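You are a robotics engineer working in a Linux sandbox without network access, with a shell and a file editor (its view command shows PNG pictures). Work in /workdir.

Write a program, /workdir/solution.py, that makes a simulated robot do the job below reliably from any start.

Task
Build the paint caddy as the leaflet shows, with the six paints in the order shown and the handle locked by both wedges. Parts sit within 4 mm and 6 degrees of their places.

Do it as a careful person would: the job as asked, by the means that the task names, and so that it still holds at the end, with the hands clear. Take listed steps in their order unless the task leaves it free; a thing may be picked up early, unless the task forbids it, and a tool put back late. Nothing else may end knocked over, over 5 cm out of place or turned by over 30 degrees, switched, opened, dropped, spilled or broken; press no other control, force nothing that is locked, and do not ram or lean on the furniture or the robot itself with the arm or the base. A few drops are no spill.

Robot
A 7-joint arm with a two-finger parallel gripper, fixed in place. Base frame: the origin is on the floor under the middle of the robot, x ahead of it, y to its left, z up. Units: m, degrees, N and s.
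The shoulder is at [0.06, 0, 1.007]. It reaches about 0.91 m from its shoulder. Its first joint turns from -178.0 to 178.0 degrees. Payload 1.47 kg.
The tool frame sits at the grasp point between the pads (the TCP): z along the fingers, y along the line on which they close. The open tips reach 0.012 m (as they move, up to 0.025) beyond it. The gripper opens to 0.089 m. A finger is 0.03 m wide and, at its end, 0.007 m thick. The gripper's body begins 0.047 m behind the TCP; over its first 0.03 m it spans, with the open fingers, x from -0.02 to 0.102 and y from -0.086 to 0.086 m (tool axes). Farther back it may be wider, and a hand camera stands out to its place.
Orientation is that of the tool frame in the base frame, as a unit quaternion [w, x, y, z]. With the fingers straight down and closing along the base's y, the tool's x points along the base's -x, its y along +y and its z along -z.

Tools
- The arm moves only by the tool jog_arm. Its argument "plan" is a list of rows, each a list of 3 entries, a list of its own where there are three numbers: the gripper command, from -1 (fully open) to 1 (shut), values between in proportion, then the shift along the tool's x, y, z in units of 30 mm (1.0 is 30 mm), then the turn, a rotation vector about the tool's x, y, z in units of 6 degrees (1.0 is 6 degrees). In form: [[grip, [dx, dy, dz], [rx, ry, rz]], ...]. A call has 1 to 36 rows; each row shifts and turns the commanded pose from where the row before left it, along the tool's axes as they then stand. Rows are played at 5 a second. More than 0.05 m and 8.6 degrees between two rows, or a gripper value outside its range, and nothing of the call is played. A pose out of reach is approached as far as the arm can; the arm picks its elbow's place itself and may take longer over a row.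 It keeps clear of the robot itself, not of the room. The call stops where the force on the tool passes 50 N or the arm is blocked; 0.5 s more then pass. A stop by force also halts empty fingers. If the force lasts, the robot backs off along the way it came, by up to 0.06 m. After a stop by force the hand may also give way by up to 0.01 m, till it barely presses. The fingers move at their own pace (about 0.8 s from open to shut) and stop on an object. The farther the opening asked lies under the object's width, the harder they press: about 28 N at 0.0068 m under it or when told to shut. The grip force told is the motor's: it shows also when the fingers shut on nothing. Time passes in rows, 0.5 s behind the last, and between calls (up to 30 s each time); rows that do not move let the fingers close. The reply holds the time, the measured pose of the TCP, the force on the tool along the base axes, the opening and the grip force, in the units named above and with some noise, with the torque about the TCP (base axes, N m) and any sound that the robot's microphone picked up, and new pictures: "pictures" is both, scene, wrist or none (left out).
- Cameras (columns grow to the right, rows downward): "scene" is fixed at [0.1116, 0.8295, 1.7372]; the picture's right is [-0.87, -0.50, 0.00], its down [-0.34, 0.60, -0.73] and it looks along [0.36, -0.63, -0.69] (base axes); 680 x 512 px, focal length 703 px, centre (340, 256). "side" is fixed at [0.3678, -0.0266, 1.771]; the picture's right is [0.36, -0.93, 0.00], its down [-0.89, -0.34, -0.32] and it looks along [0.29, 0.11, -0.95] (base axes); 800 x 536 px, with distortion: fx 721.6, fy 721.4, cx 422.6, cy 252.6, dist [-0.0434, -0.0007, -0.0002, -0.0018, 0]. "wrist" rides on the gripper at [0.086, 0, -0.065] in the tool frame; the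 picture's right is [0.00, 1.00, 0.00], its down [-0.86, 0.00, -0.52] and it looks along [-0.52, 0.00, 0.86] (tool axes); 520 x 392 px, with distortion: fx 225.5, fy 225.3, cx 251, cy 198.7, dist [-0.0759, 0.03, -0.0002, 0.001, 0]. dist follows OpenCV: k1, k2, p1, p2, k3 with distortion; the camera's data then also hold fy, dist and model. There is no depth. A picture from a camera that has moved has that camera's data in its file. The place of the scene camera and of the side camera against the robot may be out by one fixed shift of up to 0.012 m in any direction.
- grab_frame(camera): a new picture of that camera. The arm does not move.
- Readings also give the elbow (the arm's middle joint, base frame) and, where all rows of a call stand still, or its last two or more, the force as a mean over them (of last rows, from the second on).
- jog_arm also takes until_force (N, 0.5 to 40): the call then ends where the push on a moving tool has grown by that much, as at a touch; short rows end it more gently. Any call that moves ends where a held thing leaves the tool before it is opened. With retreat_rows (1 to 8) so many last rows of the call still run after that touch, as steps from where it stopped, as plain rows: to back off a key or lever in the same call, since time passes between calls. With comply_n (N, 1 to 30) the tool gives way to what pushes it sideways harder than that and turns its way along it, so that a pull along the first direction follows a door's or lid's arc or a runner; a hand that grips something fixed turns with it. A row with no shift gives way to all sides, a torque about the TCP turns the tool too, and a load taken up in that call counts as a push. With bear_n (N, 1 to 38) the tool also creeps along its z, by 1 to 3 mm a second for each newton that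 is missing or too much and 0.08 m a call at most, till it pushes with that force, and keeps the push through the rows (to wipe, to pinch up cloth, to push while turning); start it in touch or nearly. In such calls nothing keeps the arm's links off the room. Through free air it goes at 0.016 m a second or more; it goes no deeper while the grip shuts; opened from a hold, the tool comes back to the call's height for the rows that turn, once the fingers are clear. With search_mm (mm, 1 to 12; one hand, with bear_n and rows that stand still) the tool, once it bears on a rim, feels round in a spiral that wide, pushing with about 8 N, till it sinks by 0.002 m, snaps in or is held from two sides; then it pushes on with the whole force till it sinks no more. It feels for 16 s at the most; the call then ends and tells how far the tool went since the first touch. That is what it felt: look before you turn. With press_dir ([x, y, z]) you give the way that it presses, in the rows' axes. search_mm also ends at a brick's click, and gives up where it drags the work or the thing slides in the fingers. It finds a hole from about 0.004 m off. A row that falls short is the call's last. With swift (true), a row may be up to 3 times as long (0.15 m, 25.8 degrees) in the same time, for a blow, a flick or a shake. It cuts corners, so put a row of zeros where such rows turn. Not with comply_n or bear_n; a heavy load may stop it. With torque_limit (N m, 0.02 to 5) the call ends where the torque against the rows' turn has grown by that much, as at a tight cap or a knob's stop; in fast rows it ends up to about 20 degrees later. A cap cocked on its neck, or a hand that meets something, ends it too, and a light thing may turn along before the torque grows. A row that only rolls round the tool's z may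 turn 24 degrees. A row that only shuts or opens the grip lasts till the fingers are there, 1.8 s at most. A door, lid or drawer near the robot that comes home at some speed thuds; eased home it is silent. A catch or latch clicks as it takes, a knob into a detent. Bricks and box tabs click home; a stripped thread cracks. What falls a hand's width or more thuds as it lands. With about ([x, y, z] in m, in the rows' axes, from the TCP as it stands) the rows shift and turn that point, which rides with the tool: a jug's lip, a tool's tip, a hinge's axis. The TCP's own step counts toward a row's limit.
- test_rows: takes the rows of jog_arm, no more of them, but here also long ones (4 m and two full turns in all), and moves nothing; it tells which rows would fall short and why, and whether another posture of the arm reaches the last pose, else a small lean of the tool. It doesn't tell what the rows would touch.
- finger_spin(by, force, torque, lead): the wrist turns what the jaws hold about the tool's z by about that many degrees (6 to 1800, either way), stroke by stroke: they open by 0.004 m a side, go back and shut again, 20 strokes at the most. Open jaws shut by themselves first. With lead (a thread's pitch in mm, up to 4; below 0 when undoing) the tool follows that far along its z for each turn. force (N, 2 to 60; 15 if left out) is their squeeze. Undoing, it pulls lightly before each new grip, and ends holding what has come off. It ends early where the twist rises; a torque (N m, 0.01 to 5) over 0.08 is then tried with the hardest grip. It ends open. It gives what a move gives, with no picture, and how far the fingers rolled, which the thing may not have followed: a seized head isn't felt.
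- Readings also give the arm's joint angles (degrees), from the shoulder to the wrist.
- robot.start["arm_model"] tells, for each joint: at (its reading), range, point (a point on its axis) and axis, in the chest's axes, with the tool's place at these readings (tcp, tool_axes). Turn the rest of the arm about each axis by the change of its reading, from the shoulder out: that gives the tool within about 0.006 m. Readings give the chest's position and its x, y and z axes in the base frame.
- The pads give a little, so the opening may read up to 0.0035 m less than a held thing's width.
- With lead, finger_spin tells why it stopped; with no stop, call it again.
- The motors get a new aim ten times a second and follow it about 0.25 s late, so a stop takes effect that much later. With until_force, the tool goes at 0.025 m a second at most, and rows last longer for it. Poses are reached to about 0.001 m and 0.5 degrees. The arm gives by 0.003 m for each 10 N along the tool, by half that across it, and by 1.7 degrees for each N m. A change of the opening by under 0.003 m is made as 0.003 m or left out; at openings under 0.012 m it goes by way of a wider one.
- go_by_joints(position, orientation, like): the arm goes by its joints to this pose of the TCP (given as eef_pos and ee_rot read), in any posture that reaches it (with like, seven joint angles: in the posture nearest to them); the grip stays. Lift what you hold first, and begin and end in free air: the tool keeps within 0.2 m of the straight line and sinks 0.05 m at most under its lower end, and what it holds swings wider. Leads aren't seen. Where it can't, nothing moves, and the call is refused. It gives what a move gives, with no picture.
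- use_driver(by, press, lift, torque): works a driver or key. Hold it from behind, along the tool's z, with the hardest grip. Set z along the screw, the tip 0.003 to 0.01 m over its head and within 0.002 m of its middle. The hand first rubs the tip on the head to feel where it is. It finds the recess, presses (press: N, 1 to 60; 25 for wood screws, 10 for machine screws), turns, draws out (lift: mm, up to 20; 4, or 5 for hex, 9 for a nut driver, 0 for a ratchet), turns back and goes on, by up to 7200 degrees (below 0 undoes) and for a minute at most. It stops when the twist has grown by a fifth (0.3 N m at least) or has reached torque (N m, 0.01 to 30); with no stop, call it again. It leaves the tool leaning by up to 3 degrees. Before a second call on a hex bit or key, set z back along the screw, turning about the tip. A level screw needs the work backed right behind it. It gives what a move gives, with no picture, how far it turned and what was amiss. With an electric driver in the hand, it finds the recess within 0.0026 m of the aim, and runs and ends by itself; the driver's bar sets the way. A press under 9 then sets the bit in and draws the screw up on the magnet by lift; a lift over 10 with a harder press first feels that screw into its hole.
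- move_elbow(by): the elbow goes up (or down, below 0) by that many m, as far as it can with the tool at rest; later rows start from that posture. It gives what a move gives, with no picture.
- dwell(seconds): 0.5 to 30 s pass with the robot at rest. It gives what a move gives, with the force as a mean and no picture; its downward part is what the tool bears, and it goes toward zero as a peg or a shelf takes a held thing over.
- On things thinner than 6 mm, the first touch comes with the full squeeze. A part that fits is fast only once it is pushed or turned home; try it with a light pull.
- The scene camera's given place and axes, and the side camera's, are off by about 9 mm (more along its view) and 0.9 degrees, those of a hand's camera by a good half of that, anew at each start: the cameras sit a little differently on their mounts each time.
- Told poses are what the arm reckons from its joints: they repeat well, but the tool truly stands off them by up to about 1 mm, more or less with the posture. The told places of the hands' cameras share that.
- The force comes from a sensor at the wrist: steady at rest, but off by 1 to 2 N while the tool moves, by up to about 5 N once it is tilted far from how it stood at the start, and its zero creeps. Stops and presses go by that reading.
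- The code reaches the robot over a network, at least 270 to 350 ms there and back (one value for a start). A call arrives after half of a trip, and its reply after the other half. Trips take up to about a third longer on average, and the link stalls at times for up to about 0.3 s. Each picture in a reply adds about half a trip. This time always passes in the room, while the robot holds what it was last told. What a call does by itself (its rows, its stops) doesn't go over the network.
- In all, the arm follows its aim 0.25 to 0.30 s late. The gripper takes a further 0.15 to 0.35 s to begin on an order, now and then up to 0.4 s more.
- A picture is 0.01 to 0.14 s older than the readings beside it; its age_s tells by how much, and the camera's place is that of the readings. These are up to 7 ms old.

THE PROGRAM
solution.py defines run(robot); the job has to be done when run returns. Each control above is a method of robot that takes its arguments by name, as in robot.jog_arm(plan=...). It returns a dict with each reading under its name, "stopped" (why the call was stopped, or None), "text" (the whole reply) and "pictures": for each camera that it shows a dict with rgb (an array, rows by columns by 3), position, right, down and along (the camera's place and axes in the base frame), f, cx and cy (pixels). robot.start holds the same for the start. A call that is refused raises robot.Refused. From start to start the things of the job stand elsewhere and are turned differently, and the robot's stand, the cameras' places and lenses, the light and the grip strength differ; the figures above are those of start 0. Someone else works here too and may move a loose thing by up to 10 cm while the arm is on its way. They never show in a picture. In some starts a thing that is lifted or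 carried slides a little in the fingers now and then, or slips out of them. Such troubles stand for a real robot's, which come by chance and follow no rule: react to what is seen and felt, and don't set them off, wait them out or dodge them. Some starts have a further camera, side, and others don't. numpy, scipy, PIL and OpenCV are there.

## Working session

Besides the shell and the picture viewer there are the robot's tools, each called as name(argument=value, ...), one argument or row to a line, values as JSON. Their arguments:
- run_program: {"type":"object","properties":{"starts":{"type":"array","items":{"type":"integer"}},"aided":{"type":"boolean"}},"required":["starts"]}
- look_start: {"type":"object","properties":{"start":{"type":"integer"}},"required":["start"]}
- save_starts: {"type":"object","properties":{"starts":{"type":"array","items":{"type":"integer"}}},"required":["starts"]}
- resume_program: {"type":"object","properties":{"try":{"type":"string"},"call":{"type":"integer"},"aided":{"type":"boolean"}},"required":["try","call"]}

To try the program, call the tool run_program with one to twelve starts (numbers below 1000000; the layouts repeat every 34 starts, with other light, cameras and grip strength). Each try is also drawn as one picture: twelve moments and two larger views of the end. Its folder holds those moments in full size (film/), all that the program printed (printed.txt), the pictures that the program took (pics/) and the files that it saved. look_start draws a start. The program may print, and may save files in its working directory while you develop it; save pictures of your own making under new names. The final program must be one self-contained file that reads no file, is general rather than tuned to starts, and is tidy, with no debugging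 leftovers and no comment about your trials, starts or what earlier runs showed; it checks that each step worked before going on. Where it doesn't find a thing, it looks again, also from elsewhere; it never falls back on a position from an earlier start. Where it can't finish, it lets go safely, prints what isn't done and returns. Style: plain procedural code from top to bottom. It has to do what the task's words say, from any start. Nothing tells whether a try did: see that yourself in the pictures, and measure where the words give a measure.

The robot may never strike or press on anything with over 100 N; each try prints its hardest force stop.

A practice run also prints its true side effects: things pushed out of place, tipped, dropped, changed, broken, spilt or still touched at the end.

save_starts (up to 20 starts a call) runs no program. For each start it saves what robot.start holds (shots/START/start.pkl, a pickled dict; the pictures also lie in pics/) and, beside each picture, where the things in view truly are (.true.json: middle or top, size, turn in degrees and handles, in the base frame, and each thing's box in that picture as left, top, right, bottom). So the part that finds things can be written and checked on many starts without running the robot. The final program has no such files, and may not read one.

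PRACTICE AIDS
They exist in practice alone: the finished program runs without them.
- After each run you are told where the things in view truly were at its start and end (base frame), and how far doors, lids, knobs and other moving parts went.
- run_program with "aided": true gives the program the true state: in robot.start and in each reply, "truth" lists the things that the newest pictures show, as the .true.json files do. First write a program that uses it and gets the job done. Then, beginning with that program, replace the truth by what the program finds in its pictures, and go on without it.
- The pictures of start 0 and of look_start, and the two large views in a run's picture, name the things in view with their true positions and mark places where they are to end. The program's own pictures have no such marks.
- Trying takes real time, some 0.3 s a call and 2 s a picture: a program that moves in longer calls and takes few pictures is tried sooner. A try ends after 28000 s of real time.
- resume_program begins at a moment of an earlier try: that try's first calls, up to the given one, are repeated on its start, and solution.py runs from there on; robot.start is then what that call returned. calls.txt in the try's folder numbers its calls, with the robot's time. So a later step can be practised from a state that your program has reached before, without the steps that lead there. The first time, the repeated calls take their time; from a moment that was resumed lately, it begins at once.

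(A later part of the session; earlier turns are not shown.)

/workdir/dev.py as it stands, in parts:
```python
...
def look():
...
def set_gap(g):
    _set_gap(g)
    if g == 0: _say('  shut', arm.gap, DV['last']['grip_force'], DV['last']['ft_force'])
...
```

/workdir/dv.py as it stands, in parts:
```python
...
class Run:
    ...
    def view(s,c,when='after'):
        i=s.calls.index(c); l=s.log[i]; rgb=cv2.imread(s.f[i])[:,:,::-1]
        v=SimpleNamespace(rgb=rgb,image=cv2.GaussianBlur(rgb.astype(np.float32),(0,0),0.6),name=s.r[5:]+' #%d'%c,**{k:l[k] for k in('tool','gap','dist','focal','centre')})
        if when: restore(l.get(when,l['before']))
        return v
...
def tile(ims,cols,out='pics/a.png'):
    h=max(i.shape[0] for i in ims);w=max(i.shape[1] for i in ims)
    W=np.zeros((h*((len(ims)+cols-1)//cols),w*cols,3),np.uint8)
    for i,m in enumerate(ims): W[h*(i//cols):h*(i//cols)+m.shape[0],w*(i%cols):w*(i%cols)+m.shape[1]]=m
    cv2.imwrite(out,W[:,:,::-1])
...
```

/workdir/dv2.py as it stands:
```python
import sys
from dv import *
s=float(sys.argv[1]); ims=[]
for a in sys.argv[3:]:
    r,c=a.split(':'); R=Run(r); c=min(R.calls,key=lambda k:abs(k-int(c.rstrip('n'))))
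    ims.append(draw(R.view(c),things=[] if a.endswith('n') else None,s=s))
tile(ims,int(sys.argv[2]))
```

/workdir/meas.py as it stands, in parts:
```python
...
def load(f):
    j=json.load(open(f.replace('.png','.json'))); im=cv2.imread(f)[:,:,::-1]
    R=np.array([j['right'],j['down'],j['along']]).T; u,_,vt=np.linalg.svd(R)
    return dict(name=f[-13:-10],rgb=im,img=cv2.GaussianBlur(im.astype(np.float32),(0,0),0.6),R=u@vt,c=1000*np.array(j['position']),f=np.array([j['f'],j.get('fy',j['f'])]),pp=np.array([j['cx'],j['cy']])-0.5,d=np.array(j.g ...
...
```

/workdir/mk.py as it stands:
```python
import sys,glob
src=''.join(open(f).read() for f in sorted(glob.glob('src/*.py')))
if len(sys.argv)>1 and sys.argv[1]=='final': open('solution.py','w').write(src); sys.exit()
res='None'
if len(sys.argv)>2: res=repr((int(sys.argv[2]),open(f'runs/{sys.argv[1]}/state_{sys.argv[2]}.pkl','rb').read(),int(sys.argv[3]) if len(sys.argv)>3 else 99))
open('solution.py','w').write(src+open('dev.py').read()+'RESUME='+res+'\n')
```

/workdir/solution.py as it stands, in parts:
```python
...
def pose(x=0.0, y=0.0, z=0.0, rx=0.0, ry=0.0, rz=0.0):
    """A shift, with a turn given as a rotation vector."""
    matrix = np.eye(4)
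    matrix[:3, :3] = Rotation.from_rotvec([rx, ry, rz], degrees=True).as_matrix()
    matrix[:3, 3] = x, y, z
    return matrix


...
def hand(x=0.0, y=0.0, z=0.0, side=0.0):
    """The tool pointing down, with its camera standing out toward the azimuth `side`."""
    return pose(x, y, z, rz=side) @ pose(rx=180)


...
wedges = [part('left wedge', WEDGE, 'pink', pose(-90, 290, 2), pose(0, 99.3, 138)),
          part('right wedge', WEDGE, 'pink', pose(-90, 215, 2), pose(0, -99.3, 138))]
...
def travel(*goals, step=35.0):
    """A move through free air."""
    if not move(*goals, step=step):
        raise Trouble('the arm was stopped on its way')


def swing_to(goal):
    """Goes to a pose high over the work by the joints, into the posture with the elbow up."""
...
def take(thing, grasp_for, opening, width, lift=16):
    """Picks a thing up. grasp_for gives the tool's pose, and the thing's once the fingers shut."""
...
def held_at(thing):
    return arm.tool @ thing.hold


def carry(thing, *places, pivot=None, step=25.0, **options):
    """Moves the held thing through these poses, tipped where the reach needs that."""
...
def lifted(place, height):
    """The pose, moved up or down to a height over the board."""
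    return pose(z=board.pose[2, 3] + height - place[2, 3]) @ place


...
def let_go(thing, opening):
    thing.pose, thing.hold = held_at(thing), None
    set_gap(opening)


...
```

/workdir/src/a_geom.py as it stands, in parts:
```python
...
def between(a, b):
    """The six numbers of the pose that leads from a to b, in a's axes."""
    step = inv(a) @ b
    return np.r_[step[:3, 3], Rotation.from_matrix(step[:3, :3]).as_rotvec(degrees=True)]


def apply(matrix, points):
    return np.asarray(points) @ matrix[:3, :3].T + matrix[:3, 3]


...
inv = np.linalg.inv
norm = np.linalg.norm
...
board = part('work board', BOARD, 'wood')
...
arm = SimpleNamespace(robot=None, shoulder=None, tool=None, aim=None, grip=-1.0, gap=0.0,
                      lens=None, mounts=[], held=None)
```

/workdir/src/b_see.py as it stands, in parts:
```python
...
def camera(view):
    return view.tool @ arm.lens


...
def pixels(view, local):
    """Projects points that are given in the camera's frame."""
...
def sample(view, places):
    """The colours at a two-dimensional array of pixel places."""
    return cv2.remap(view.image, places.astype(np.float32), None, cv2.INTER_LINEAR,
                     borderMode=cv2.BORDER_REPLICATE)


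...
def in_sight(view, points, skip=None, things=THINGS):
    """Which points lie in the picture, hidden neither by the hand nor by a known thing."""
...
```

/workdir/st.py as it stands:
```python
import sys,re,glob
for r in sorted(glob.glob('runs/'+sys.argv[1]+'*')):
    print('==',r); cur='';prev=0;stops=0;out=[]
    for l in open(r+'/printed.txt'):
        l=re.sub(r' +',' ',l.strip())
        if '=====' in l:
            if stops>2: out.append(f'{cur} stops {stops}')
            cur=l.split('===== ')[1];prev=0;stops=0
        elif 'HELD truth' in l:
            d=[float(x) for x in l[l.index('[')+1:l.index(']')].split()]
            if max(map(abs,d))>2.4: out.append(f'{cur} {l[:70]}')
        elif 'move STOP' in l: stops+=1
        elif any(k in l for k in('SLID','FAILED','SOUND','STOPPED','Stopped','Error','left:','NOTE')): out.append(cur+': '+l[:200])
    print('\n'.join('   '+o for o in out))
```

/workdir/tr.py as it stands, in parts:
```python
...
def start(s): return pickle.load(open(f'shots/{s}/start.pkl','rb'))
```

View /workdir/start0/pics/000_side.png

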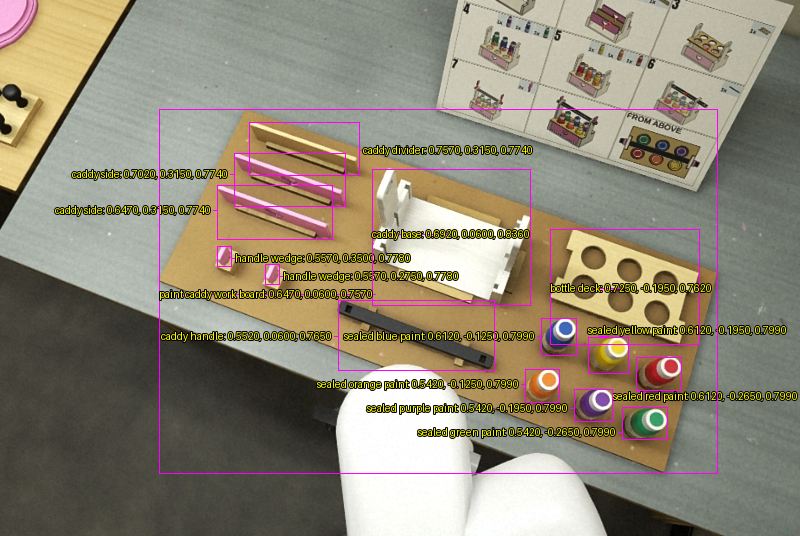

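View /workdir/start0/pics/000_scene.png

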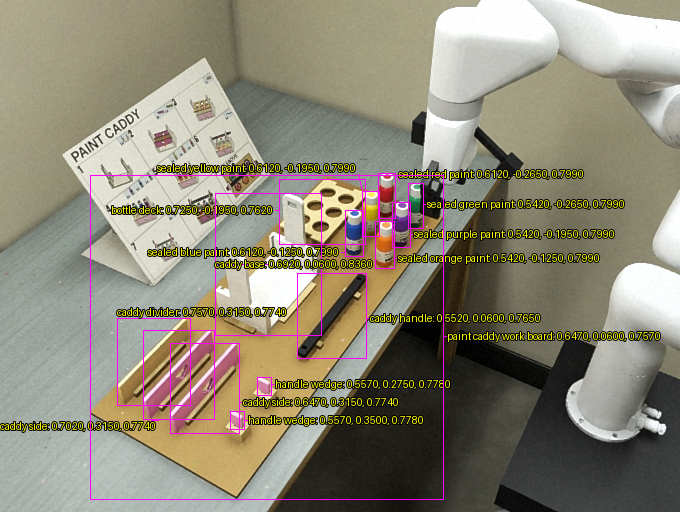

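```bash
cd /workdir && ls runs && ls runs/016_start8 && python st.py 016 | cut -c1-220 && nproc && free -g
```

```text
003_start3
004_start3
005_start4
006_start4
007_start0
008_start0
009_start4
010_start4
011_start10
011_start14
011_start2
011_start26
012_start3
013_start3
014_start3
015_start0
015_start17
015_start2
015_start27
015_start31
015_start4
016_start1
016_start11
016_start12
016_start13
016_start15
016_start16
016_start18
016_start5
016_start6
016_start7
016_start8
016_start9
calls.txt
film
film.png
log.pkl
pics
printed.txt
solution.py
state_21.pkl
state_46.pkl
state_60.pkl
state_65.pkl
== runs/016_start1
   handle: SLID [ 0.21 -0.17 -1.6 -0. 0.01 -0.16] 0.8354430379746836
   right wedge: left: []
== runs/016_start11
   back side: #60 t125 SOUND [-0.0001, 0.0001, 1.0071]
   back side: #60 t125 STOPPED stopped in row 11: the held thing left the tool; the commanded pose is now the measured one
   back side: #60 t125 FAILED back side Dropped it slipped out of the fingers at [ 16.72 199.56 246. -0.25 -0.12 90.17] 0.0]
   blue paint #154 t317 HELD truth-est [-0.03 -1.05 2.92] yaw -80.0 tilt 0 est [-0. 
   blue paint: SLID [ 0.57 -0.12 2.13 0. 0.01 -0. ] 0.7413793103448276
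   red paint #202 t412 HELD truth-est [-0.03 1.15 5.18] yaw -81.0 tilt 0 est [0.12 
   red paint: SLID [ 0.13 -0. 4.62 -0.02 -0. -0. ] 0.7966101694915254
   handle: #272 t549 STOPPED stopped in row 10: the held thing left the tool; the commanded pose is now the measured one
   handle: #272 t549 FAILED handle Dropped it slipped out of the fingers at [-106.6 -62.38 220.18 -0.13 0.13 -89.73] t_torque: [-0.03, 0.1, 0.01]
   handle: Stopped: it slipped out of the fingers
   handle: left: ['back side', 'handle', 'left wedge', 'right wedge']
== runs/016_start12
   front side: SLID [-0.09 -0.48 -1.75 -0. 0.01 -0.14] 0.9
   back side #61 t133 HELD truth-est [-0.55 0.04 13.59] yaw -90.0 tilt 0 est [-0.11
   back side: SLID [ 0.32 0.31 13.03 -0. 0.01 -0.04] 0.8095238095238095
   divider: SLID [-2.83 0.12 5.48 0.06 0. -0.26] 0.7272727272727273
   divider stops 4
   green paint #155 t324 HELD truth-est [0.46 0.31 9.68] yaw -99.0 tilt 0 est [-0.02 
   green paint: SLID [ 0.14 -0.25 8.72 -0.12 0.02 -0. ] 0.6833333333333333
   handle: SLID [-0.19 0.04 -1.54 -0. -0.02 0.04] 0.8333333333333334
   right wedge: left: []
== runs/016_start13
   divider #94 t199 HELD truth-est [-0.23 0.3 8.15] yaw -76.0 tilt 0 est [-0.05 -
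   divider: SLID [-0.03 -0.13 8.87 0. 0. -0.14] 0.8378378378378378
   orange paint: SLID [ 0.14 -0.23 -1.66 -0.05 0.01 -0. ] 0.8070175438596491
   handle: #288 t600 STOPPED stopped in row 7: the held thing left the tool; the commanded pose is now the measured one
   handle: #288 t600 FAILED handle Dropped it slipped out of the fingers at [-141.43 -23.81 210.56 -0.01 -0. -90.01] ist_torque: [0.04, -0.06, 0.0]
   handle: Stopped: it slipped out of the fingers
   handle: left: ['handle', 'left wedge', 'right wedge']
== runs/016_start15
   divider stops 7
   left wedge: #408 t804 FAILED left wedge Trouble the left wedge could not be picked up at [-135.2 288.84 69.43 0.01 0.2 -0.43]
   left wedge: Stopped: the left wedge could not be picked up
   left wedge: left: ['left wedge', 'right wedge']
== runs/016_start16
   divider: #93 t201 SOUND n: [0.0001, -0.0, 1.0071]
   divider: #93 t201 STOPPED stopped in row 20: the held thing left the tool; the commanded pose is now the measured one
   divider: #93 t201 FAILED divider Dropped it slipped out of the fingers at [ 7.78 -26.91 246.68 0. 0.27 104.24] 2, 0.0]
   deck: #119 t259 FAILED deck Trouble the deck does not sit in its place at [ -0.43 27.45 159.72 0.04 0.07 41.58]
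   deck: Stopped: the deck does not sit in its place
   deck: left: ['divider', 'deck', 'green paint', 'blue paint', 'purple paint', 'red paint', 'orange paint', 'yellow paint', 'handle', 'left wedge', 'right wedge']
== runs/016_start18
   front side #32 t73 HELD truth-est [ 1.25 0.61 14.95] yaw -90.0 tilt 1 est [-0.05 
   front side: SLID [-0.17 0.05 13.15 -0.07 -0. 0.04] 0.66
   front side: #33 t75 STOPPED stopped in row 4: the held thing left the tool; the commanded pose is now the measured one
   front side: #33 t75 FAILED front side Dropped it slipped out of the fingers at [-79.89 255.34 92.45 0.13 -0.12 90.03] [0.01, 0.1, 0.02]
   green paint #130 t282 HELD truth-est [-1.46 -0.23 6.32] yaw -98.0 tilt 0 est [-0.1
   green paint: SLID [-0.44 -0.17 7.94 -0.03 -0.01 0. ] 0.9
   blue paint: #152 t327 SOUND osition: [0.0001, 0.0001, 1.007]
   blue paint: #152 t327 STOPPED stopped in row 13: the held thing left the tool; the commanded pose is now the measured one
   blue paint: #152 t327 FAILED blue paint Dropped it slipped out of the fingers at [-79.47 -35.56 227.02 -0.11 0. -0.18] .12, -0.01]
   handle: SLID [ 0.04 -0.28 1.78 -0. -0. -0.06] 0.8390804597701149
   handle #266 t559 HELD truth-est [-0.73 -0.46 -3.13] yaw -90.0 tilt 0 est [-0.
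   handle: SLID [ 0.31 0.31 -2.53 0. 0.01 0.09] 0.8481012658227848
   right wedge: left: ['front side', 'blue paint']
== runs/016_start5
   handle: SLID [ 0.22 -0.05 1.75 -0. -0.02 -0.12] 0.8840579710144928
   handle: SLID [-0.1 0.04 -2.36 0. 0. 0.1 ] 0.8181818181818182
   right wedge: left: []
== runs/016_start6
   divider: SLID [ 0.01 0.12 2.84 0. -0. 0.15] 0.6944444444444444
   divider #88 t184 HELD truth-est [ 0.73 0.19 -4.17] yaw -76.0 tilt 0 est [ 0.28
   divider #92 t193 HELD truth-est [ 0. 0.06 -4.16] yaw -89.0 tilt 0 est [0.08 0.
   divider #96 t200 HELD truth-est [ 0.4 0.68 -3.34] yaw -89.0 tilt 0 est [0.13 0
   yellow paint: SLID [ 0.57 -0.13 -1.81 0.02 -0.01 -0. ] 0.8275862068965517
   right wedge: left: []
== runs/016_start7
   front side stops 4
   divider: SLID [ 0.35 0.38 -1.83 0. 0.01 0.13] 1.0
   green paint: #154 t326 SOUND on: [0.0, 0.0002, 1.0069]
   green paint: #154 t326 STOPPED stopped in row 18: the held thing left the tool; the commanded pose is now the measured one
   green paint: #154 t326 FAILED green paint Dropped it slipped out of the fingers at [-87.23 -36.35 226.98 -0.51 0. -90.08] 01, 0.0]
   blue paint: #171 t358 STOPPED stopped in row 9: the held thing left the tool; the commanded pose is now the measured one
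   blue paint: #171 t358 FAILED blue paint Dropped it slipped out of the fingers at [ -99.02 -111.5 227.48 -0.12 -0.11 0.12] ue: [-0.04, -0.04, -0.01]
   handle: #284 t587 STOPPED stopped in row 6: the held thing left the tool; the commanded pose is now the measured one
   handle: #284 t587 FAILED handle Dropped it slipped out of the fingers at [-142.04 24.52 179.94 0. 0. 90.19] torque: [-0.06, 0.0, -0.01]
   handle: Stopped: it slipped out of the fingers
   handle: left: ['green paint', 'blue paint', 'handle', 'left wedge', 'right wedge']
== runs/016_start8
   back side #59 t130 HELD truth-est [-2.28 -0.58 12.84] yaw -90.0 tilt 2 est [ 0.1
   back side: SLID [-0.01 -0.41 5.01 -0. 0. -0.07] 0.6666666666666666
   back side: #60 t133 STOPPED stopped in row 5: the held thing left the tool; the commanded pose is now the measured one
   back side: #60 t133 FAILED back side Dropped it slipped out of the fingers at [-66.42 228.34 87.64 -0.13 -0.12 89.74] t_torque: [0.01, -0.04, 0.0]
   divider #88 t191 HELD truth-est [-2.44 1.35 0.72] yaw -89.0 tilt 4 est [-0.01 
   divider #92 t198 HELD truth-est [-2.74 1.07 1.21] yaw -90.0 tilt 3 est [-0.02 
   divider #96 t204 HELD truth-est [-2.7 0.16 1.09] yaw -91.0 tilt 1 est [ 0.18 -
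   divider #100 t209 HELD truth-est [-2.69 0.12 1.08] yaw -91.0 tilt 1 est [-0.07
   divider #108 t221 HELD truth-est [-2.55 -0.05 1.08] yaw -91.0 tilt 1 est [-0.0
   divider #112 t227 HELD truth-est [-2.7 -0.48 1.17] yaw -92.0 tilt 1 est [ 0.15
   divider: #142 t273 FAILED divider Trouble the divider does not go in at [ -0.55 -27.58 128.11 0.39 -0.37 90.05]
   divider: Stopped: the divider does not go in
   divider: left: ['back side', 'divider', 'deck', 'green paint', 'blue paint', 'purple paint', 'red paint', 'orange paint', 'yellow paint', 'handle', 'left wedge', 'right wedge']
== runs/016_start9
   front side: SLID [-0.07 -0.1 -2.23 -0.01 0. 0.07] 0.8478260869565217
   front side stops 4
   divider: SLID [ 0.01 0.07 2.52 0. -0. -0.26] 0.4722222222222222
   divider: #111 t226 STOPPED stopped in row 2: the held thing left the tool; the commanded pose is now the measured one
   divider: #111 t226 FAILED divider Dropped it slipped out of the fingers at [ -0.83 -25.51 121.04 0.26 -0.38 89.55] ue: [-0.05, 0.01, 0.0]
   deck: #137 t282 FAILED deck Trouble the deck does not sit in its place at [ -0.29 27.33 154.14 0.12 -0.38 41.49]
   deck: Stopped: the deck does not sit in its place
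   deck: left: ['divider', 'deck', 'green paint', 'blue paint', 'purple paint', 'red paint', 'orange paint', 'yellow paint', 'handle', 'left wedge', 'right wedge']
2
               total        used        free      shared  buff/cache   available
Mem:               3           0           3           0           0           3
Swap:              0           0           0
```

```bash
cd /workdir && sed -n '/#65 /,/#90 /p' runs/016_start8/printed.txt | cut -c1-230 | head -60; sed -n 64,92p runs/016_start8/calls.txt | cut -c1-200
```

```text
#65 t142    truth caddy side [-47.   0.  34.] -90.0 0
#65 t142    truth caddy side [ 10. 249.  25.] -90.0 0
#65 t142    truth caddy divider [ 65. 255.  25.] -90.0 0
#65 t142    truth bottle deck [  33. -255.   13.] -90.0 0
#65 t142    truth sealed red paint [ -80. -325.   50.] -82.0 0
#65 t142    truth sealed orange paint [-150. -185.   50.] -104.0 0
#65 t142    truth sealed yellow paint [ -80. -255.   50.] -70.0 0
#65 t142    truth sealed green paint [-150. -325.   50.] -95.0 0
#65 t142    truth sealed blue paint [ -80. -185.   50.] -78.0 0
#65 t142    truth sealed purple paint [-150. -255.   50.] -108.0 0
#65 t142    truth caddy handle [-140.    0.   16.] -90.0 0
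#65 t142    truth handle wedge [-135.  215.   29.] -90.0 0
#65 t142    truth handle wedge [-135.  290.   29.] -90.0 0
#65 t142    truth caddy base [ 0.  0. 87.] -90.0 0
#65 t142    truth paint caddy work board [-45.   0.   8.] -90.0 0
#65 t142 ===== divider
#69 t152    truth paint caddy leaflet [325.  55. 124.] -101.0 0
#69 t152   fit divider  [ 0.05  0.2  -0.11  0.   -0.   -0.05] sup 0.99 [ 65.73 254.36   0.36  -0.    -0.    -0.2 ]
#71 t157   move ok   [ 65.77 222.51  55.53  13.77 -13.79  88.72] err [-0.26  0.14 -0.14 -0.03 -0.42  0.31] F [-0.7, -0.5, 0.1] [0.08, -0.1, -0.04]  
#72 t158   fit divider  [ 0.28  0.66 -0.05  0.   -0.   -0.13] sup 0.81 [ 66.01 254.33   0.41  -0.    -0.    -0.33]
#74 t161   shut 5.8999999999999995 20.4 [-0.4, -0.2, -0.5]
#76 t164    HELD truth-est [ 0.09 -0.76 -0.78] yaw -90.0 tilt 0 est [0.01 0.12 0.06]
#76 t164   fit divider HELD [-0.08  0.07  0.   -0.06 -0.    0.28] sup 0.91 
#78 t168   move STOP [-71.66 254.07  16.     0.24  -1.85   0.63] err [ 1.25  6.29 -7.47 -1.55  0.23 -1.23] F [2.4, 0.5, -0.5] [0.11, -0.16, 0.13]  
#81 t174   shut 6.8 20.9 [-0.4, -1.0, 7.0]
#84 t181    truth caddy side [-47.  -6.  34.] -83.0 0
#84 t181    truth caddy side [-22. 248.  25.] -83.0 0
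#84 t181    HELD truth-est [-1.26  1.23  0.91] yaw -76.0 tilt 6 est [-0.15 -1.85 14.21]
#84 t181    truth bottle deck [  64. -249.   13.] -83.0 0
#84 t181    truth sealed red paint [ -38. -332.   50.] -74.0 0
#84 t181    truth sealed orange paint [-126. -203.   50.] -97.0 0
#84 t181    truth sealed yellow paint [ -48. -263.   50.] -63.0 0
#84 t181    truth sealed green paint [-108. -342.   50.] -87.0 0
#84 t181    truth sealed blue paint [ -57. -194.   50.] -71.0 0
#84 t181    truth sealed purple paint [-117. -272.   50.] -100.0 0
#84 t181    truth caddy handle [-139.  -18.   16.] -83.0 0
#84 t181    truth handle wedge [-162.  196.   29.] -83.0 0
#84 t181    truth handle wedge [-171.  271.   29.] -83.0 0
#84 t181    truth caddy base [ 0.  0. 87.] -83.0 0
#84 t181    truth paint caddy work board [-46.  -6.   8.] -83.0 0
#84 t181   fit divider HELD [0.44 0.15 0.   0.   0.   0.03] sup 0.83 
#84 t181   fit base  [-0.42  1.29 -0.06  0.    0.    0.11] sup 0.20 
#86 t188   move ok   [ 2.84  0.6  71.42  0.17 -0.36 14.05] err [-0.24  2.47 -3.3  -0.38  0.12 -0.05] F [-0.1, -0.3, -0.6] [0.04, -0.02, 0.0]  
#87 t190   move ok   [ 3.16  0.65 69.67  0.   -0.48  0.57] err [ 0.67  2.85 -3.66 -0.48 -0.   -0.57] F [0.0, -0.2, -0.7] [0.03, -0.01, 0.0]  
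#88 t191    HELD truth-est [-2.44  1.35  0.72] yaw -89.0 tilt 4 est [-0.01 -0.47  0.63]
#88 t191   fit divider HELD [ 0.13 -0.05  0.    0.    0.    0.03] sup 0.94 
#88 t191   fit base  [-0.03  0.26 -0.08  0.   -0.   -0.08] sup 0.11 
#90 t195   move STOP [ 1.84  0.33 60.84 -0.08 -0.4   0.21] err [ 0.43  1.46 -0.05 -0.4  -0.08 -0.22] F [-0.2, -0.2, 0.6] [-0.03, -0.08, 0.01]  
64 141.1 s go_by_joints
65 142.2 s jog_arm
66 145.8 s go_by_joints
67 147.6 s jog_arm
68 150.1 s jog_arm
69 152.1 s jog_arm
70 153.4 s jog_arm
71 156.7 s jog_arm
72 157.8 s jog_arm
73 159.1 s jog_arm
74 160.6 s jog_arm
75 163.1 s jog_arm
76 164.4 s jog_arm
77 167.2 s jog_arm
78 168.3 s jog_arm
79 169.8 s jog_arm
80 172.1 s jog_arm
81 173.7 s jog_arm
82 175.4 s jog_arm
83 180.3 s jog_arm
84 181.4 s jog_arm
85 182.7 s jog_arm
86 188.4 s jog_arm
87 189.9 s jog_arm
88 191.0 s jog_arm
89 192.7 s jog_arm
90 195.2 s jog_arm
91 196.4 s jog_arm
92 197.6 s jog_arm
```

View /workdir/runs/016_start8/film.png

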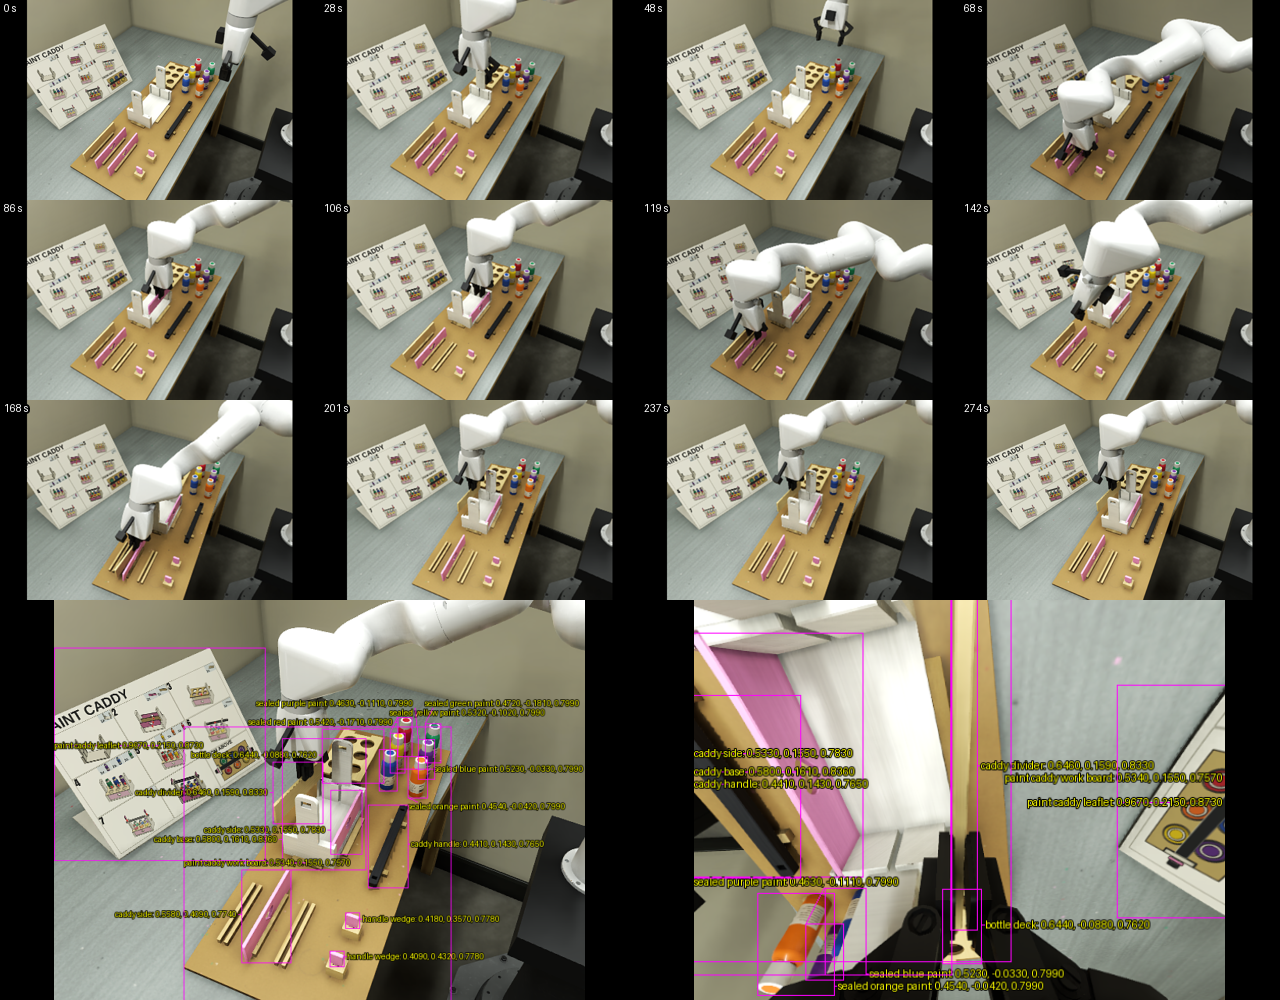

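```bash
cd /workdir && cat > ortho.py <<'E'
from dv import *
def ortho(v,x0,x1,y0,y1,z,s=4,grid=10):
    xs=np.arange(x1,x0,-1/s); ys=np.arange(y1,y0,-1/s)
    g=np.stack(np.broadcast_arrays(xs[:,None],ys[None,:],z),-1)
    v2=SimpleNamespace(**vars(v)); v2.image=v.rgb.astype(np.float32)
    im=sample(v2,pixels(v,apply(inv(camera(v))@board.pose,g))).astype(np.uint8).copy()
    for x in range(int(np.ceil(x0/grid))*grid,x1,grid):
        r=int((x1-x)*s); cv2.line(im,(0,r),(8,r),(0,0,255))
        if x%(2*grid)==0: cv2.putText(im,str(x),(10,r+4),0,0.35,(0,0,255))
    for y in range(int(np.ceil(y0/grid))*grid,y1,grid):
        c=int((y1-y)*s); cv2.line(im,(c,0),(c,8),(0,0,255))
        if y%(2*grid)==0: cv2.putText(im,str(y),(c-10,20),0,0.35,(0,0,255))
    return im
E
python - <<'E'
from dv import *
R=Run('016_start1'); print(R.calls)
for c in R.calls:
    v=R.view(c); print(c, between(board.pose,camera(v))[:3].round() if board.pose is not None else '', end=' ')
E
```

```text
[3, 5, 7, 9, 11, 13, 15, 17, 19, 21, 25, 28, 32, 34, 38, 46, 52, 55, 59, 61, 65, 69, 77, 83, 86, 90, 98, 102, 110, 116, 119, 123, 126, 134, 140, 143, 147, 150, 158, 164, 167, 171, 174, 182, 188, 191, 195, 198, 206, 212, 215, 219, 222, 230, 236, 239, 243, 246, 254, 260, 263, 267, 270, 278, 284, 287, 291, 293, 296, 310, 318, 321, 326, 332, 337, 343, 346, 351, 354, 362, 366, 369, 374, 377, 385]
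3  5 [-156.   94.  557.] 7 [ -7.   7. 398.] 9 [110.   1. 316.] 11 [-21. 142. 311.] 13 [-21. 202. 347.] 15 [-21. 318. 280.] 17 [ -18. -142.  311.] 19 [ -19. -202.  347.] 21 [ -19. -317.  280.] 25 [ -1. 336. 187.] 28 [ -1. 336. 117.] 32 [ -1. 337. 133.] 34 [ -4.  81. 307.] 38 [ -3.  82. 183.] 46 [ -2.  81. 196.] 52 [ 53. 335. 188.] 55 [ 54. 336. 117.] 59 [ 55. 336. 133.] 61 [ 89.  81. 308.] 65 [ 92.  81. 182.] 69 [ 92.  80. 183.] 77 [ 92.  81. 196.] 83 [107. 265. 216.] 86 [109. 265. 145.] 90 [109. 266. 161.] 98 [ 32.  51. 306.] 102 [ 45.  54. 182.] 110 [ 45.  54. 196.] 116 [ 140. -174.  155.] 119 [ 139. -175.   86.] 123 [ 138. -175.  102.] 126 [106.  80. 256.] 134 [106.  80. 206.] 140 [-104. -407.  238.] 143 [-104. -407.  168.] 147 [-105. -406.  184.] 150 [ 71. -27. 239.] 158 [ 71. -27. 243.] 164 [  47. -183.  238.] 167 [  46. -184.  168.] 171 [  46. -184.  184.] 174 [151.   1. 240.] 182 [151.   0. 245.] 188 [-107. -174.  238.] 191 [-105. -174.  168.] 195 [-106. -174.  183.] 198 [ 69.  28. 241.] 206 [ 69.  27. 245.] 212 [ -34. -406.  238.] 215 [ -34. -407.  168.] 219 [ -35. -406.  184.] 222 [ 24. -28. 240.] 230 [ 24. -29. 243.] 236 [ -24. -184.  238.] 239 [ -23. -185.  168.] 243 [ -24. -184.  184.] 246 [105.   0. 240.] 254 [105.  -0. 247.] 260 [ -35. -174.  238.] 263 [ -37. -175.  168.] 267 [ -36. -174.  184.] 270 [ 22.  27. 240.] 278 [ 22.  27. 246.] 284 [ -94. -107.  161.] 287 [ -93. -106.   91.] 291 [ -94. -107.  106.] 293 [  44. -257.  280.] 296 [  46. -322.  231.] 310 [  47. -198.  231.] 318 [  47. -147.  301.] 321 [  47. -147.  231.] 326 [ 47. -92. 231.] 332 [ 47. -60. 232.] 337 [ 47. -58. 302.] 343 [ -8. 291. 201.] 346 [ -8. 290. 130.] 351 [ -8. 290. 169.] 354 [128.  97. 309.] 362 [127.  98. 333.] 366 [ -8. 215. 200.] 369 [ -8. 217. 131.] 374 [ -7. 218. 169.] 377 [127.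 -99. 311.] 385 [ 127. -100.  333.] 
```

```bash
cd /workdir && python - <<'E'
from ortho import *
R=Run('016_start1')
ims=[]
v=R.view(83); ims.append(ortho(v,-30,140,160,350,10,3))
v=R.view(343); ims.append(ortho(v,-120,50,160,350,10,3))
v=R.view(164); ims.append(ortho(v,-20,150,-360,-170,10,3))
v=R.view(293); ims.append(ortho(v,-20,150,-360,-170,10,3))
tile(ims,2)
E
python dv2.py 1.2 2 016_start1:343n 016_start1:354n 016_start1:15n 016_start1:7n >/dev/null; cp pics/a.png pics/b.png
python - <<'E'
from ortho import *
R=Run('016_start1')
ims=[]
v=R.view(83); ims.append(ortho(v,-30,140,160,350,10,3))
v=R.view(343); ims.append(ortho(v,-120,50,160,350,10,3))
v=R.view(164); ims.append(ortho(v,-20,150,-360,-170,10,3))
v=R.view(293); ims.append(ortho(v,-20,150,-360,-170,10,3))
tile(ims,2)
E
```

```text
(no output)
```

View /workdir/pics/a.png

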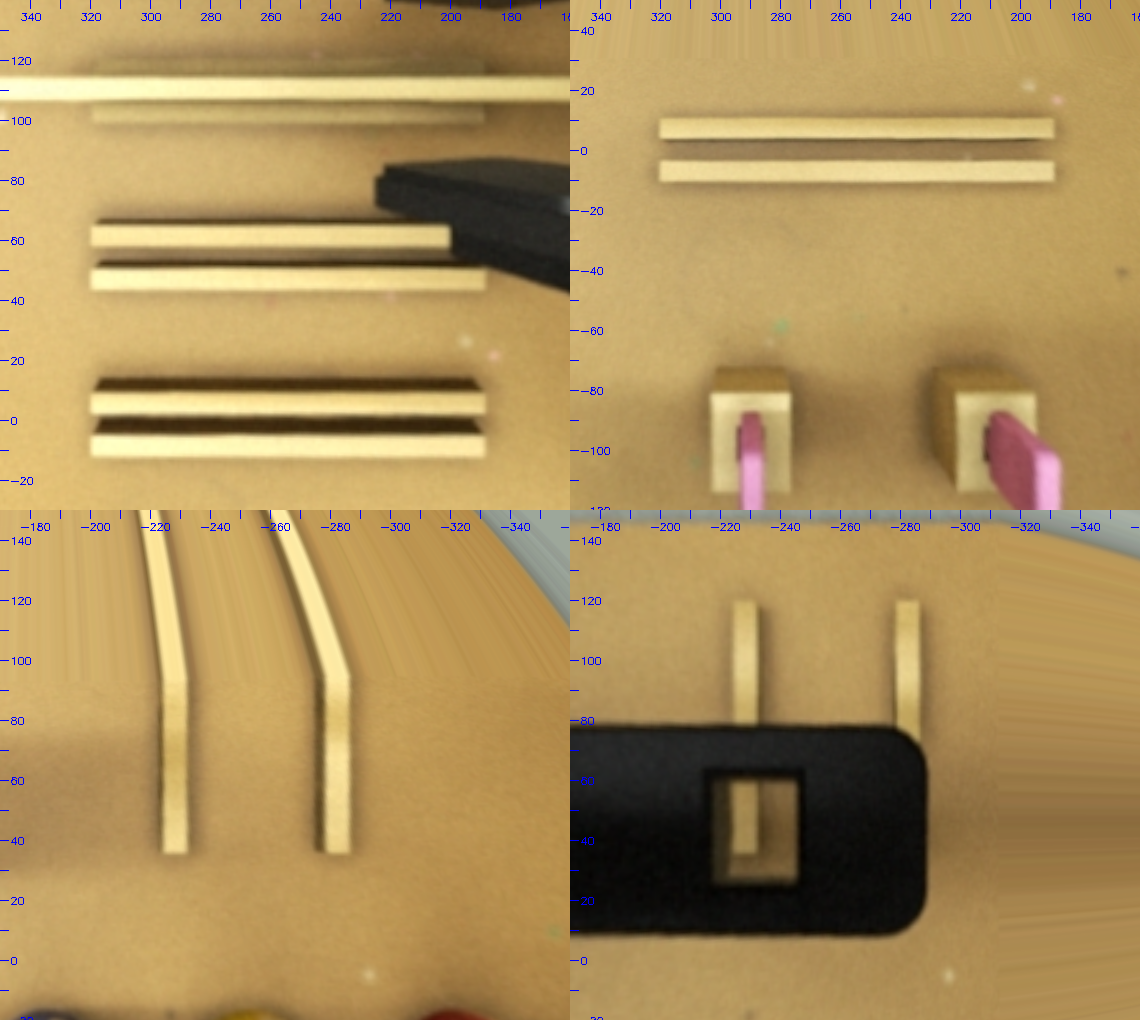

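View /workdir/pics/b.png

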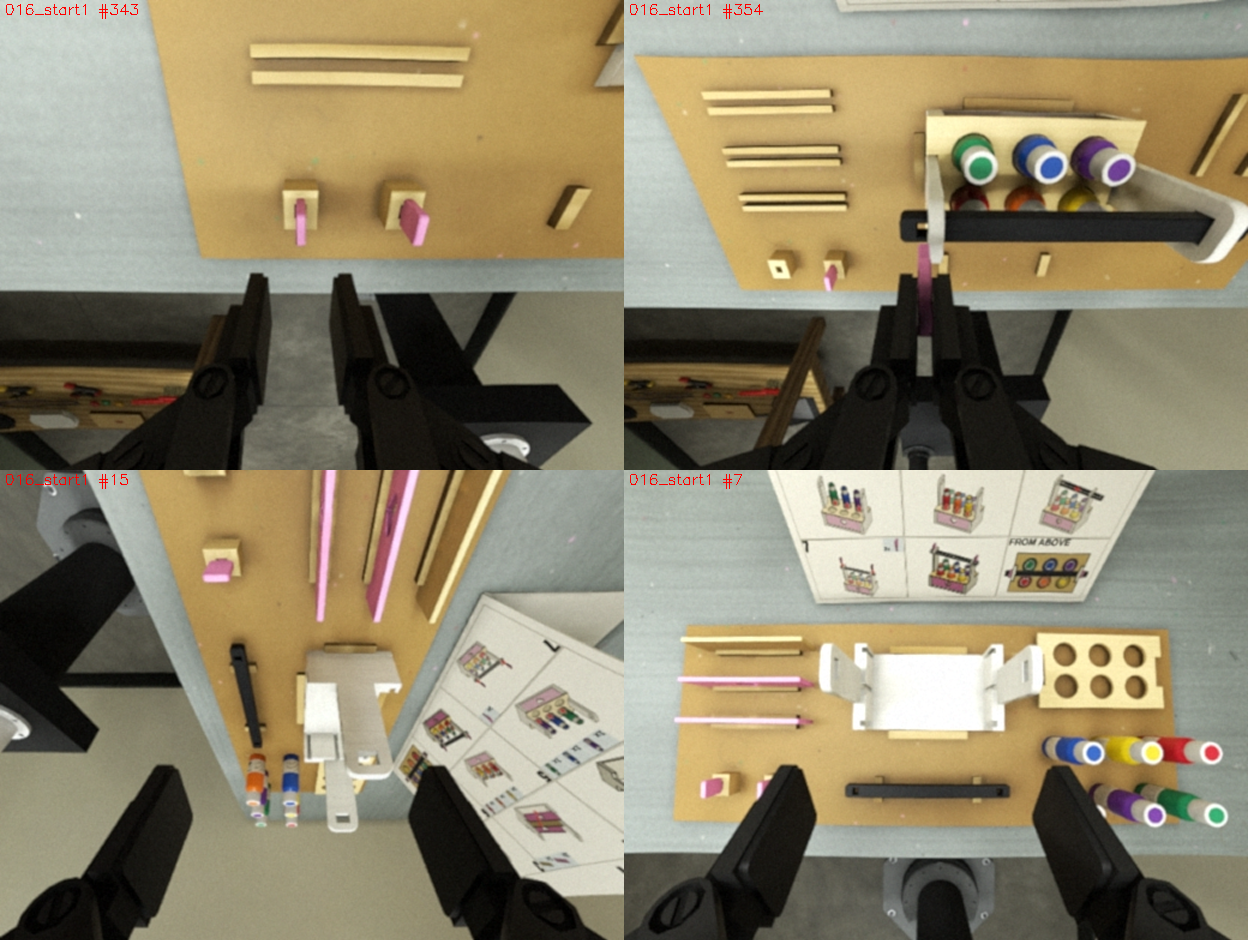

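```bash
cd /workdir && cat > fx.py <<'E'
from dv import *
from scipy.optimize import least_squares
R=Run('016_start1')
def fitbox(p,calls):
    p=np.array(p,float); vs=[]
    for rad in (5,3,2,1.5):
        obs=[]
        for c in calls:
            v=R.view(c)
            def E(p):
                x0,x1,y0,y1,h=p; t=np.linspace(.15,.85,8)
                return np.vstack([np.c_[x0+t*(x1-x0),y+0*t,h+0*t,1+0*t,0*t,0*t] for y in(y0,y1)]+[np.c_[x+0*t,y0+t*(y1-y0),h+0*t,0*t,1+0*t,0*t] for x in(x0,x1)])
            e=E(p); F=inv(camera(v))@board.pose
            ok=in_sight(v,apply(board.pose,e[:,:3]))
            pl=pixels(v,apply(F,e[:,:3])); al=pixels(v,apply(F,e[:,:3]+e[:,3:]))-pl; al/=norm(al,axis=1)[:,None]; ac=al[:,::-1]*[-1,1]
            st=np.arange(-rad,rad+.01,.25); pr=sample(v,pl[:,None]+st[:,None]*ac[:,None]); g=norm(pr[:,4:]-pr[:,:-4],axis=2)*np.exp(-(st[2:-2]/rad)**2)
            tgt=pl+st[2:-2][g.argmax(1)][:,None]*ac; ok&=g.max(1)>8
            obs.append((v,F,ok,tgt,ac,arm.lens))
        def res(p):
            return np.concatenate([((pixels(v,apply(F,E(p)[:,:3]))-t)*ac).sum(1)[ok] for v,F,ok,t,ac,_ in obs])
        r=least_squares(res,p,loss='cauchy',f_scale=.4); p=r.x
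    print(p.round(1),len(r.fun),np.median(abs(r.fun)).round(2))
late=[343,346,351,354,362,366,369,374,377,385,83,86,90]
fitbox([3.4,10.4,190,320,8],late); fitbox([-10.4,-3.4,190,320,8],late)
fitbox([36,120,-232,-224,10],[140,164,167,188,212,236,260,293,296,354,377,385])
fitbox([-113,-77,66,74,10],[343,354,362,366,377,385,318,337,326,332])
fitbox([-113,-77,-74,-66,10],[343,354,362,366,377,385,318,337,326,332])
fitbox([-105,-75,278,302,26],[5,11,13,15,343,346,351,354,362,366,369,374])
early=[7,9,11,13,15,17,19,21,34,38,46,61,65,98,102]
fitbox([-21,-11,-50,50,8],early); fitbox([101,111,-50,50,8],early); fitbox([15,75,98,108,8],early+late); fitbox([15,75,-108,-98,8],early+late)
E
python fx.py
```

```text
[  3.6  10.5 189.9 319.6  12.5] 352 0.24
[-10.5  -3.6 189.8 319.8  12.3] 352 0.22
[  35.7  119.7 -232.4 -224.3   10.4] 272 0.23
[-112.5  -77.1   63.9   76.    10.3] 290 0.02
[-112.5  -76.5  -76.1  -64.2   10.8] 235 0.01
[-105.3  -74.9  277.8  301.9   25.8] 301 0.24
[-23.   -9.7 -56.8  56.3   7.9] 323 0.01
[100.2 112.3 -56.9  50.9   8.1] 209 0.05
[ 12.4  77.4  95.1 107.5   6.8] 229 0.25
[  12.1   77.5 -107.4  -95.8    7.8] 149 0.21
```

```bash
cd /workdir && head -c 2500 body.py; python - <<'E'
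import cv2,glob
print(sorted(glob.glob('runs/016_start1/film/*'))[:30])
a=cv2.imread('start0/pics/000_scene.png')
E
ls shots | head -50 | tr '\n' ' '
```

```text
def run(robot):
    arm.robot=robot; note(robot.start); arm.aim=arm.tool; arm.mounts=[]
    arm.shoulder=1000*(np.array(robot.start['chest position'])+robot.start['arm_model']['point'][1])
    np.set_printoptions(precision=2,suppress=True,linewidth=170)
    up=arm.tool.copy(); up[2,3]=1200
    travel(up)
    V=[]
    for y in (-60,160):
        swing_to(hand(450,y,1200)@pose(ry=30)); V.append(look()); print(arm.mounts[-1],between(arm.aim,arm.tool))
    edges = [BOARD.edges] + [np.c_[apply(t.rack, t.shape.edges[::4, :3]), t.shape.edges[::4, 3:]] for t in THINGS if t.rack is not None]
    edges=np.vstack(edges); K=SimpleNamespace(edges=edges[edges[:,2]<65])
    sc,B=max((candidates(K,V,pose(620,0,z),(250,350),range(-12,13,2),4)[0] for z in range(700,801,10)),key=lambda c:c[0])
    print(sc,between(np.eye(4),B))
    for x,y,z,side,lean in [(-40,0,300,0,35),(30,0,250,0,0),(-20,60,250,90,0),(-20,170,250,90,35),(-20,220,260,90,-20),(-20,-60,250,-90,0),(-20,-170,250,-90,35),(-20,-220,260,-90,-20)]:
        swing_to(within_reach(B@hand(x,y,z,side)@pose(ry=lean))); V.append(look()); r=robot.dwell(seconds=0.5); print(arm.mounts[-1],between(arm.aim,arm.tool),r['time'],r['joint angles'])
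['runs/016_start1/film/00_0s.png', 'runs/016_start1/film/01_35s.png', 'runs/016_start1/film/02_71s.png', 'runs/016_start1/film/03_98s.png', 'runs/016_start1/film/04_141s.png', 'runs/016_start1/film/05_176s.png', 'runs/016_start1/film/06_255s.png', 'runs/016_start1/film/07_320s.png', 'runs/016_start1/film/08_445s.png', 'runs/016_start1/film/09_551s.png', 'runs/016_start1/film/10_717s.png', 'runs/016_start1/film/11_795s.png']
0 1 10 11 12 13 14 15 16 17 18 19 2 20 21 22 23 24 25 26 27 28 29 3 30 31 32 33 34 35 36 37 38 39 4 5 6 7 8 9 
```

```bash
cd /workdir && python - <<'E'
from dv import *
import glob
R=Run('016_start1')
ims=[]
v=R.view(150); ims.append(cv2.resize(v.rgb,None,fx=1.2,fy=1.2))
v=R.view(143); ims.append(cv2.resize(v.rgb,None,fx=1.2,fy=1.2))
f=sorted(glob.glob('runs/016_start1/film/*'))
for g in (f[3],f[5]):
    a=cv2.imread(g)[:,:,::-1]; ims.append(cv2.resize(a[20:350,150:590],None,fx=1.42,fy=1.42,interpolation=cv2.INTER_CUBIC))
tile(ims,2)
E
```

```text
(no output)
```

View /workdir/pics/a.png

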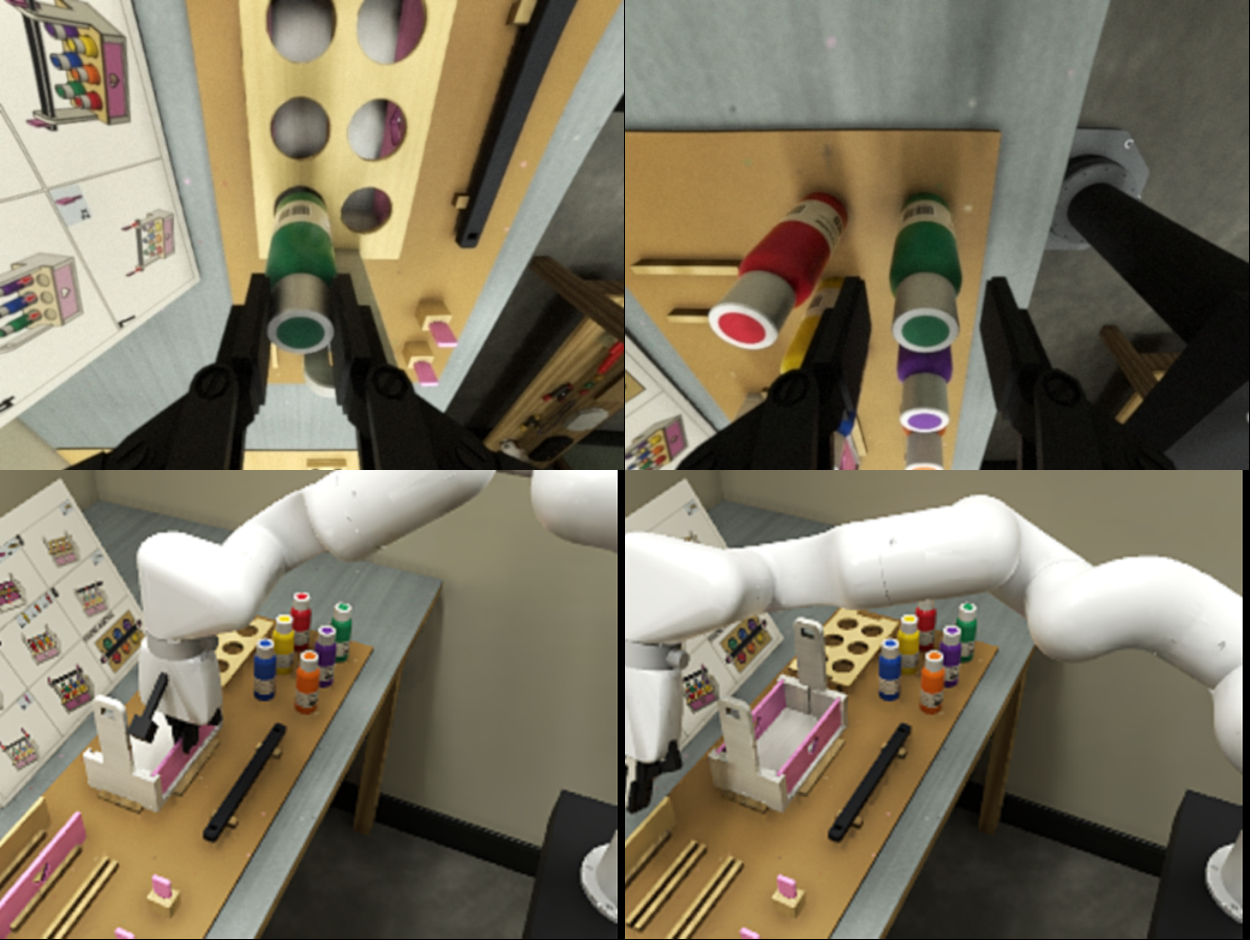

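```bash
cd /workdir && cp -r src src_v1 && cp dev.py dev_v1.py && python - <<'E'
import pickle
s=pickle.load(open('shots/0/start.pkl','rb')); print(s['arm_model']); print({k:v for k,v in s['pictures']['scene'].items() if k!='rgb'})
E
python mk.py 016_start1 21 0 && cat >> solution.py <<'E'
_rise=rise
def rise():
    global rise
    rise=_rise
    w=wedges[0]
    take(w,wedge_grasp,26,6)
    carry(w,lifted(held_at(w),40),step=4)
    carry(w,board.pose@pose(-60,340,40),board.pose@pose(-45,340,6,rx=35),step=5)
    let_go(w,40); rise()
    for side in (0,90):
        swing_to(board.pose@hand(-45,310,200,side)@pose(ry=31)); 
        T=arm.aim; T=pose(*(apply(board.pose,[-45,310,110])-(T@arm.lens)[:3,3]))@T
        travel(T); look(); rise()
    swing_to(board.pose@hand(-20,255,250,180-20)); travel(board.pose@hand(-30,255,110,160)@pose(ry=-15)); look(); rise()
    c=arm.robot.grab_frame(camera='scene')['pictures']['scene']; out=[]
    P=1000*np.array(c['position'])+np.array(c['along'])*620
    print(P)
    for g,side in ((20,-30),(60,60)):
        set_gap(g); a=np.array(c['along']); 
        swing_to(hand(P[0],P[1],P[2]-70,side)@pose(rz=side+30)@pose(rx=0)@pose(rz=-side-30))
        n=np.array(c['right']); T=pose(*arm.aim[:3,3],*(n*-40))@pose(*-arm.aim[:3,3])@arm.aim
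        T2=pose(*arm.aim[:3,3],*(n*40))@pose(*-arm.aim[:3,3])@arm.aim
        T=min((T,T2),key=lambda t:abs(t[:3,2]@a)); travel(T); look()
        out.append((arm.tool.copy(),arm.gap,arm.robot.grab_frame(camera='scene')['pictures']['scene']))
    pickle.dump(out,open('hand.pkl','wb'))
E
```

```text
{'at': [81.75, -59.38, -47.35, 123.23, -40.34, 102.09, -137.19], 'range': [[-175.0, 175.0], [-116.0, 118.0], [-175.0, 175.0], [-3.0, 181.0], [-175.0, 175.0], [-95.0, 178.0], [-175.0, 175.0]], 'point': [[0.06, 0.0, 0.0], [0.06, 0.0, 0.0], [0.0238, -0.2495, 0.1492], [0.0647, -0.2371, 0.1798], [0.3356, -0.0549, 0.309], [0.3356, -0.0549, 0.309], [0.3913, -0.0033, 0.212]], 'axis': [[0.0, 0.0, 1.0], [-0.9897, 0.1434, 0.0], [-0.1234, -0.8517, 0.5094], [-0.6167, 0.468, 0.633], [0.7179, 0.6641, 0.2085], [-0.679, 0.7341, -0.0002], [-0.0006, -0.0008, -1.0]], 'slides': [False, False, False, False, False, False, False], 'tcp': [0.3912, -0.0035, 0.0622], 'tool_axes': [[-1.0, 0.0007, 0.0006], [0.0007, 1.0, -0.0008], [-0.0006, -0.0008, -1.0]]}
{'position': array([0.1116, 0.8295, 1.7372]), 'right': array([-0.8662, -0.4997,  0.    ]), 'down': array([-0.3434,  0.5953, -0.7264]), 'along': array([ 0.363 , -0.6293, -0.6872]), 'f': 703.4, 'cx': 340.0, 'cy': 256.0, 'age_s': 0.042}
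```

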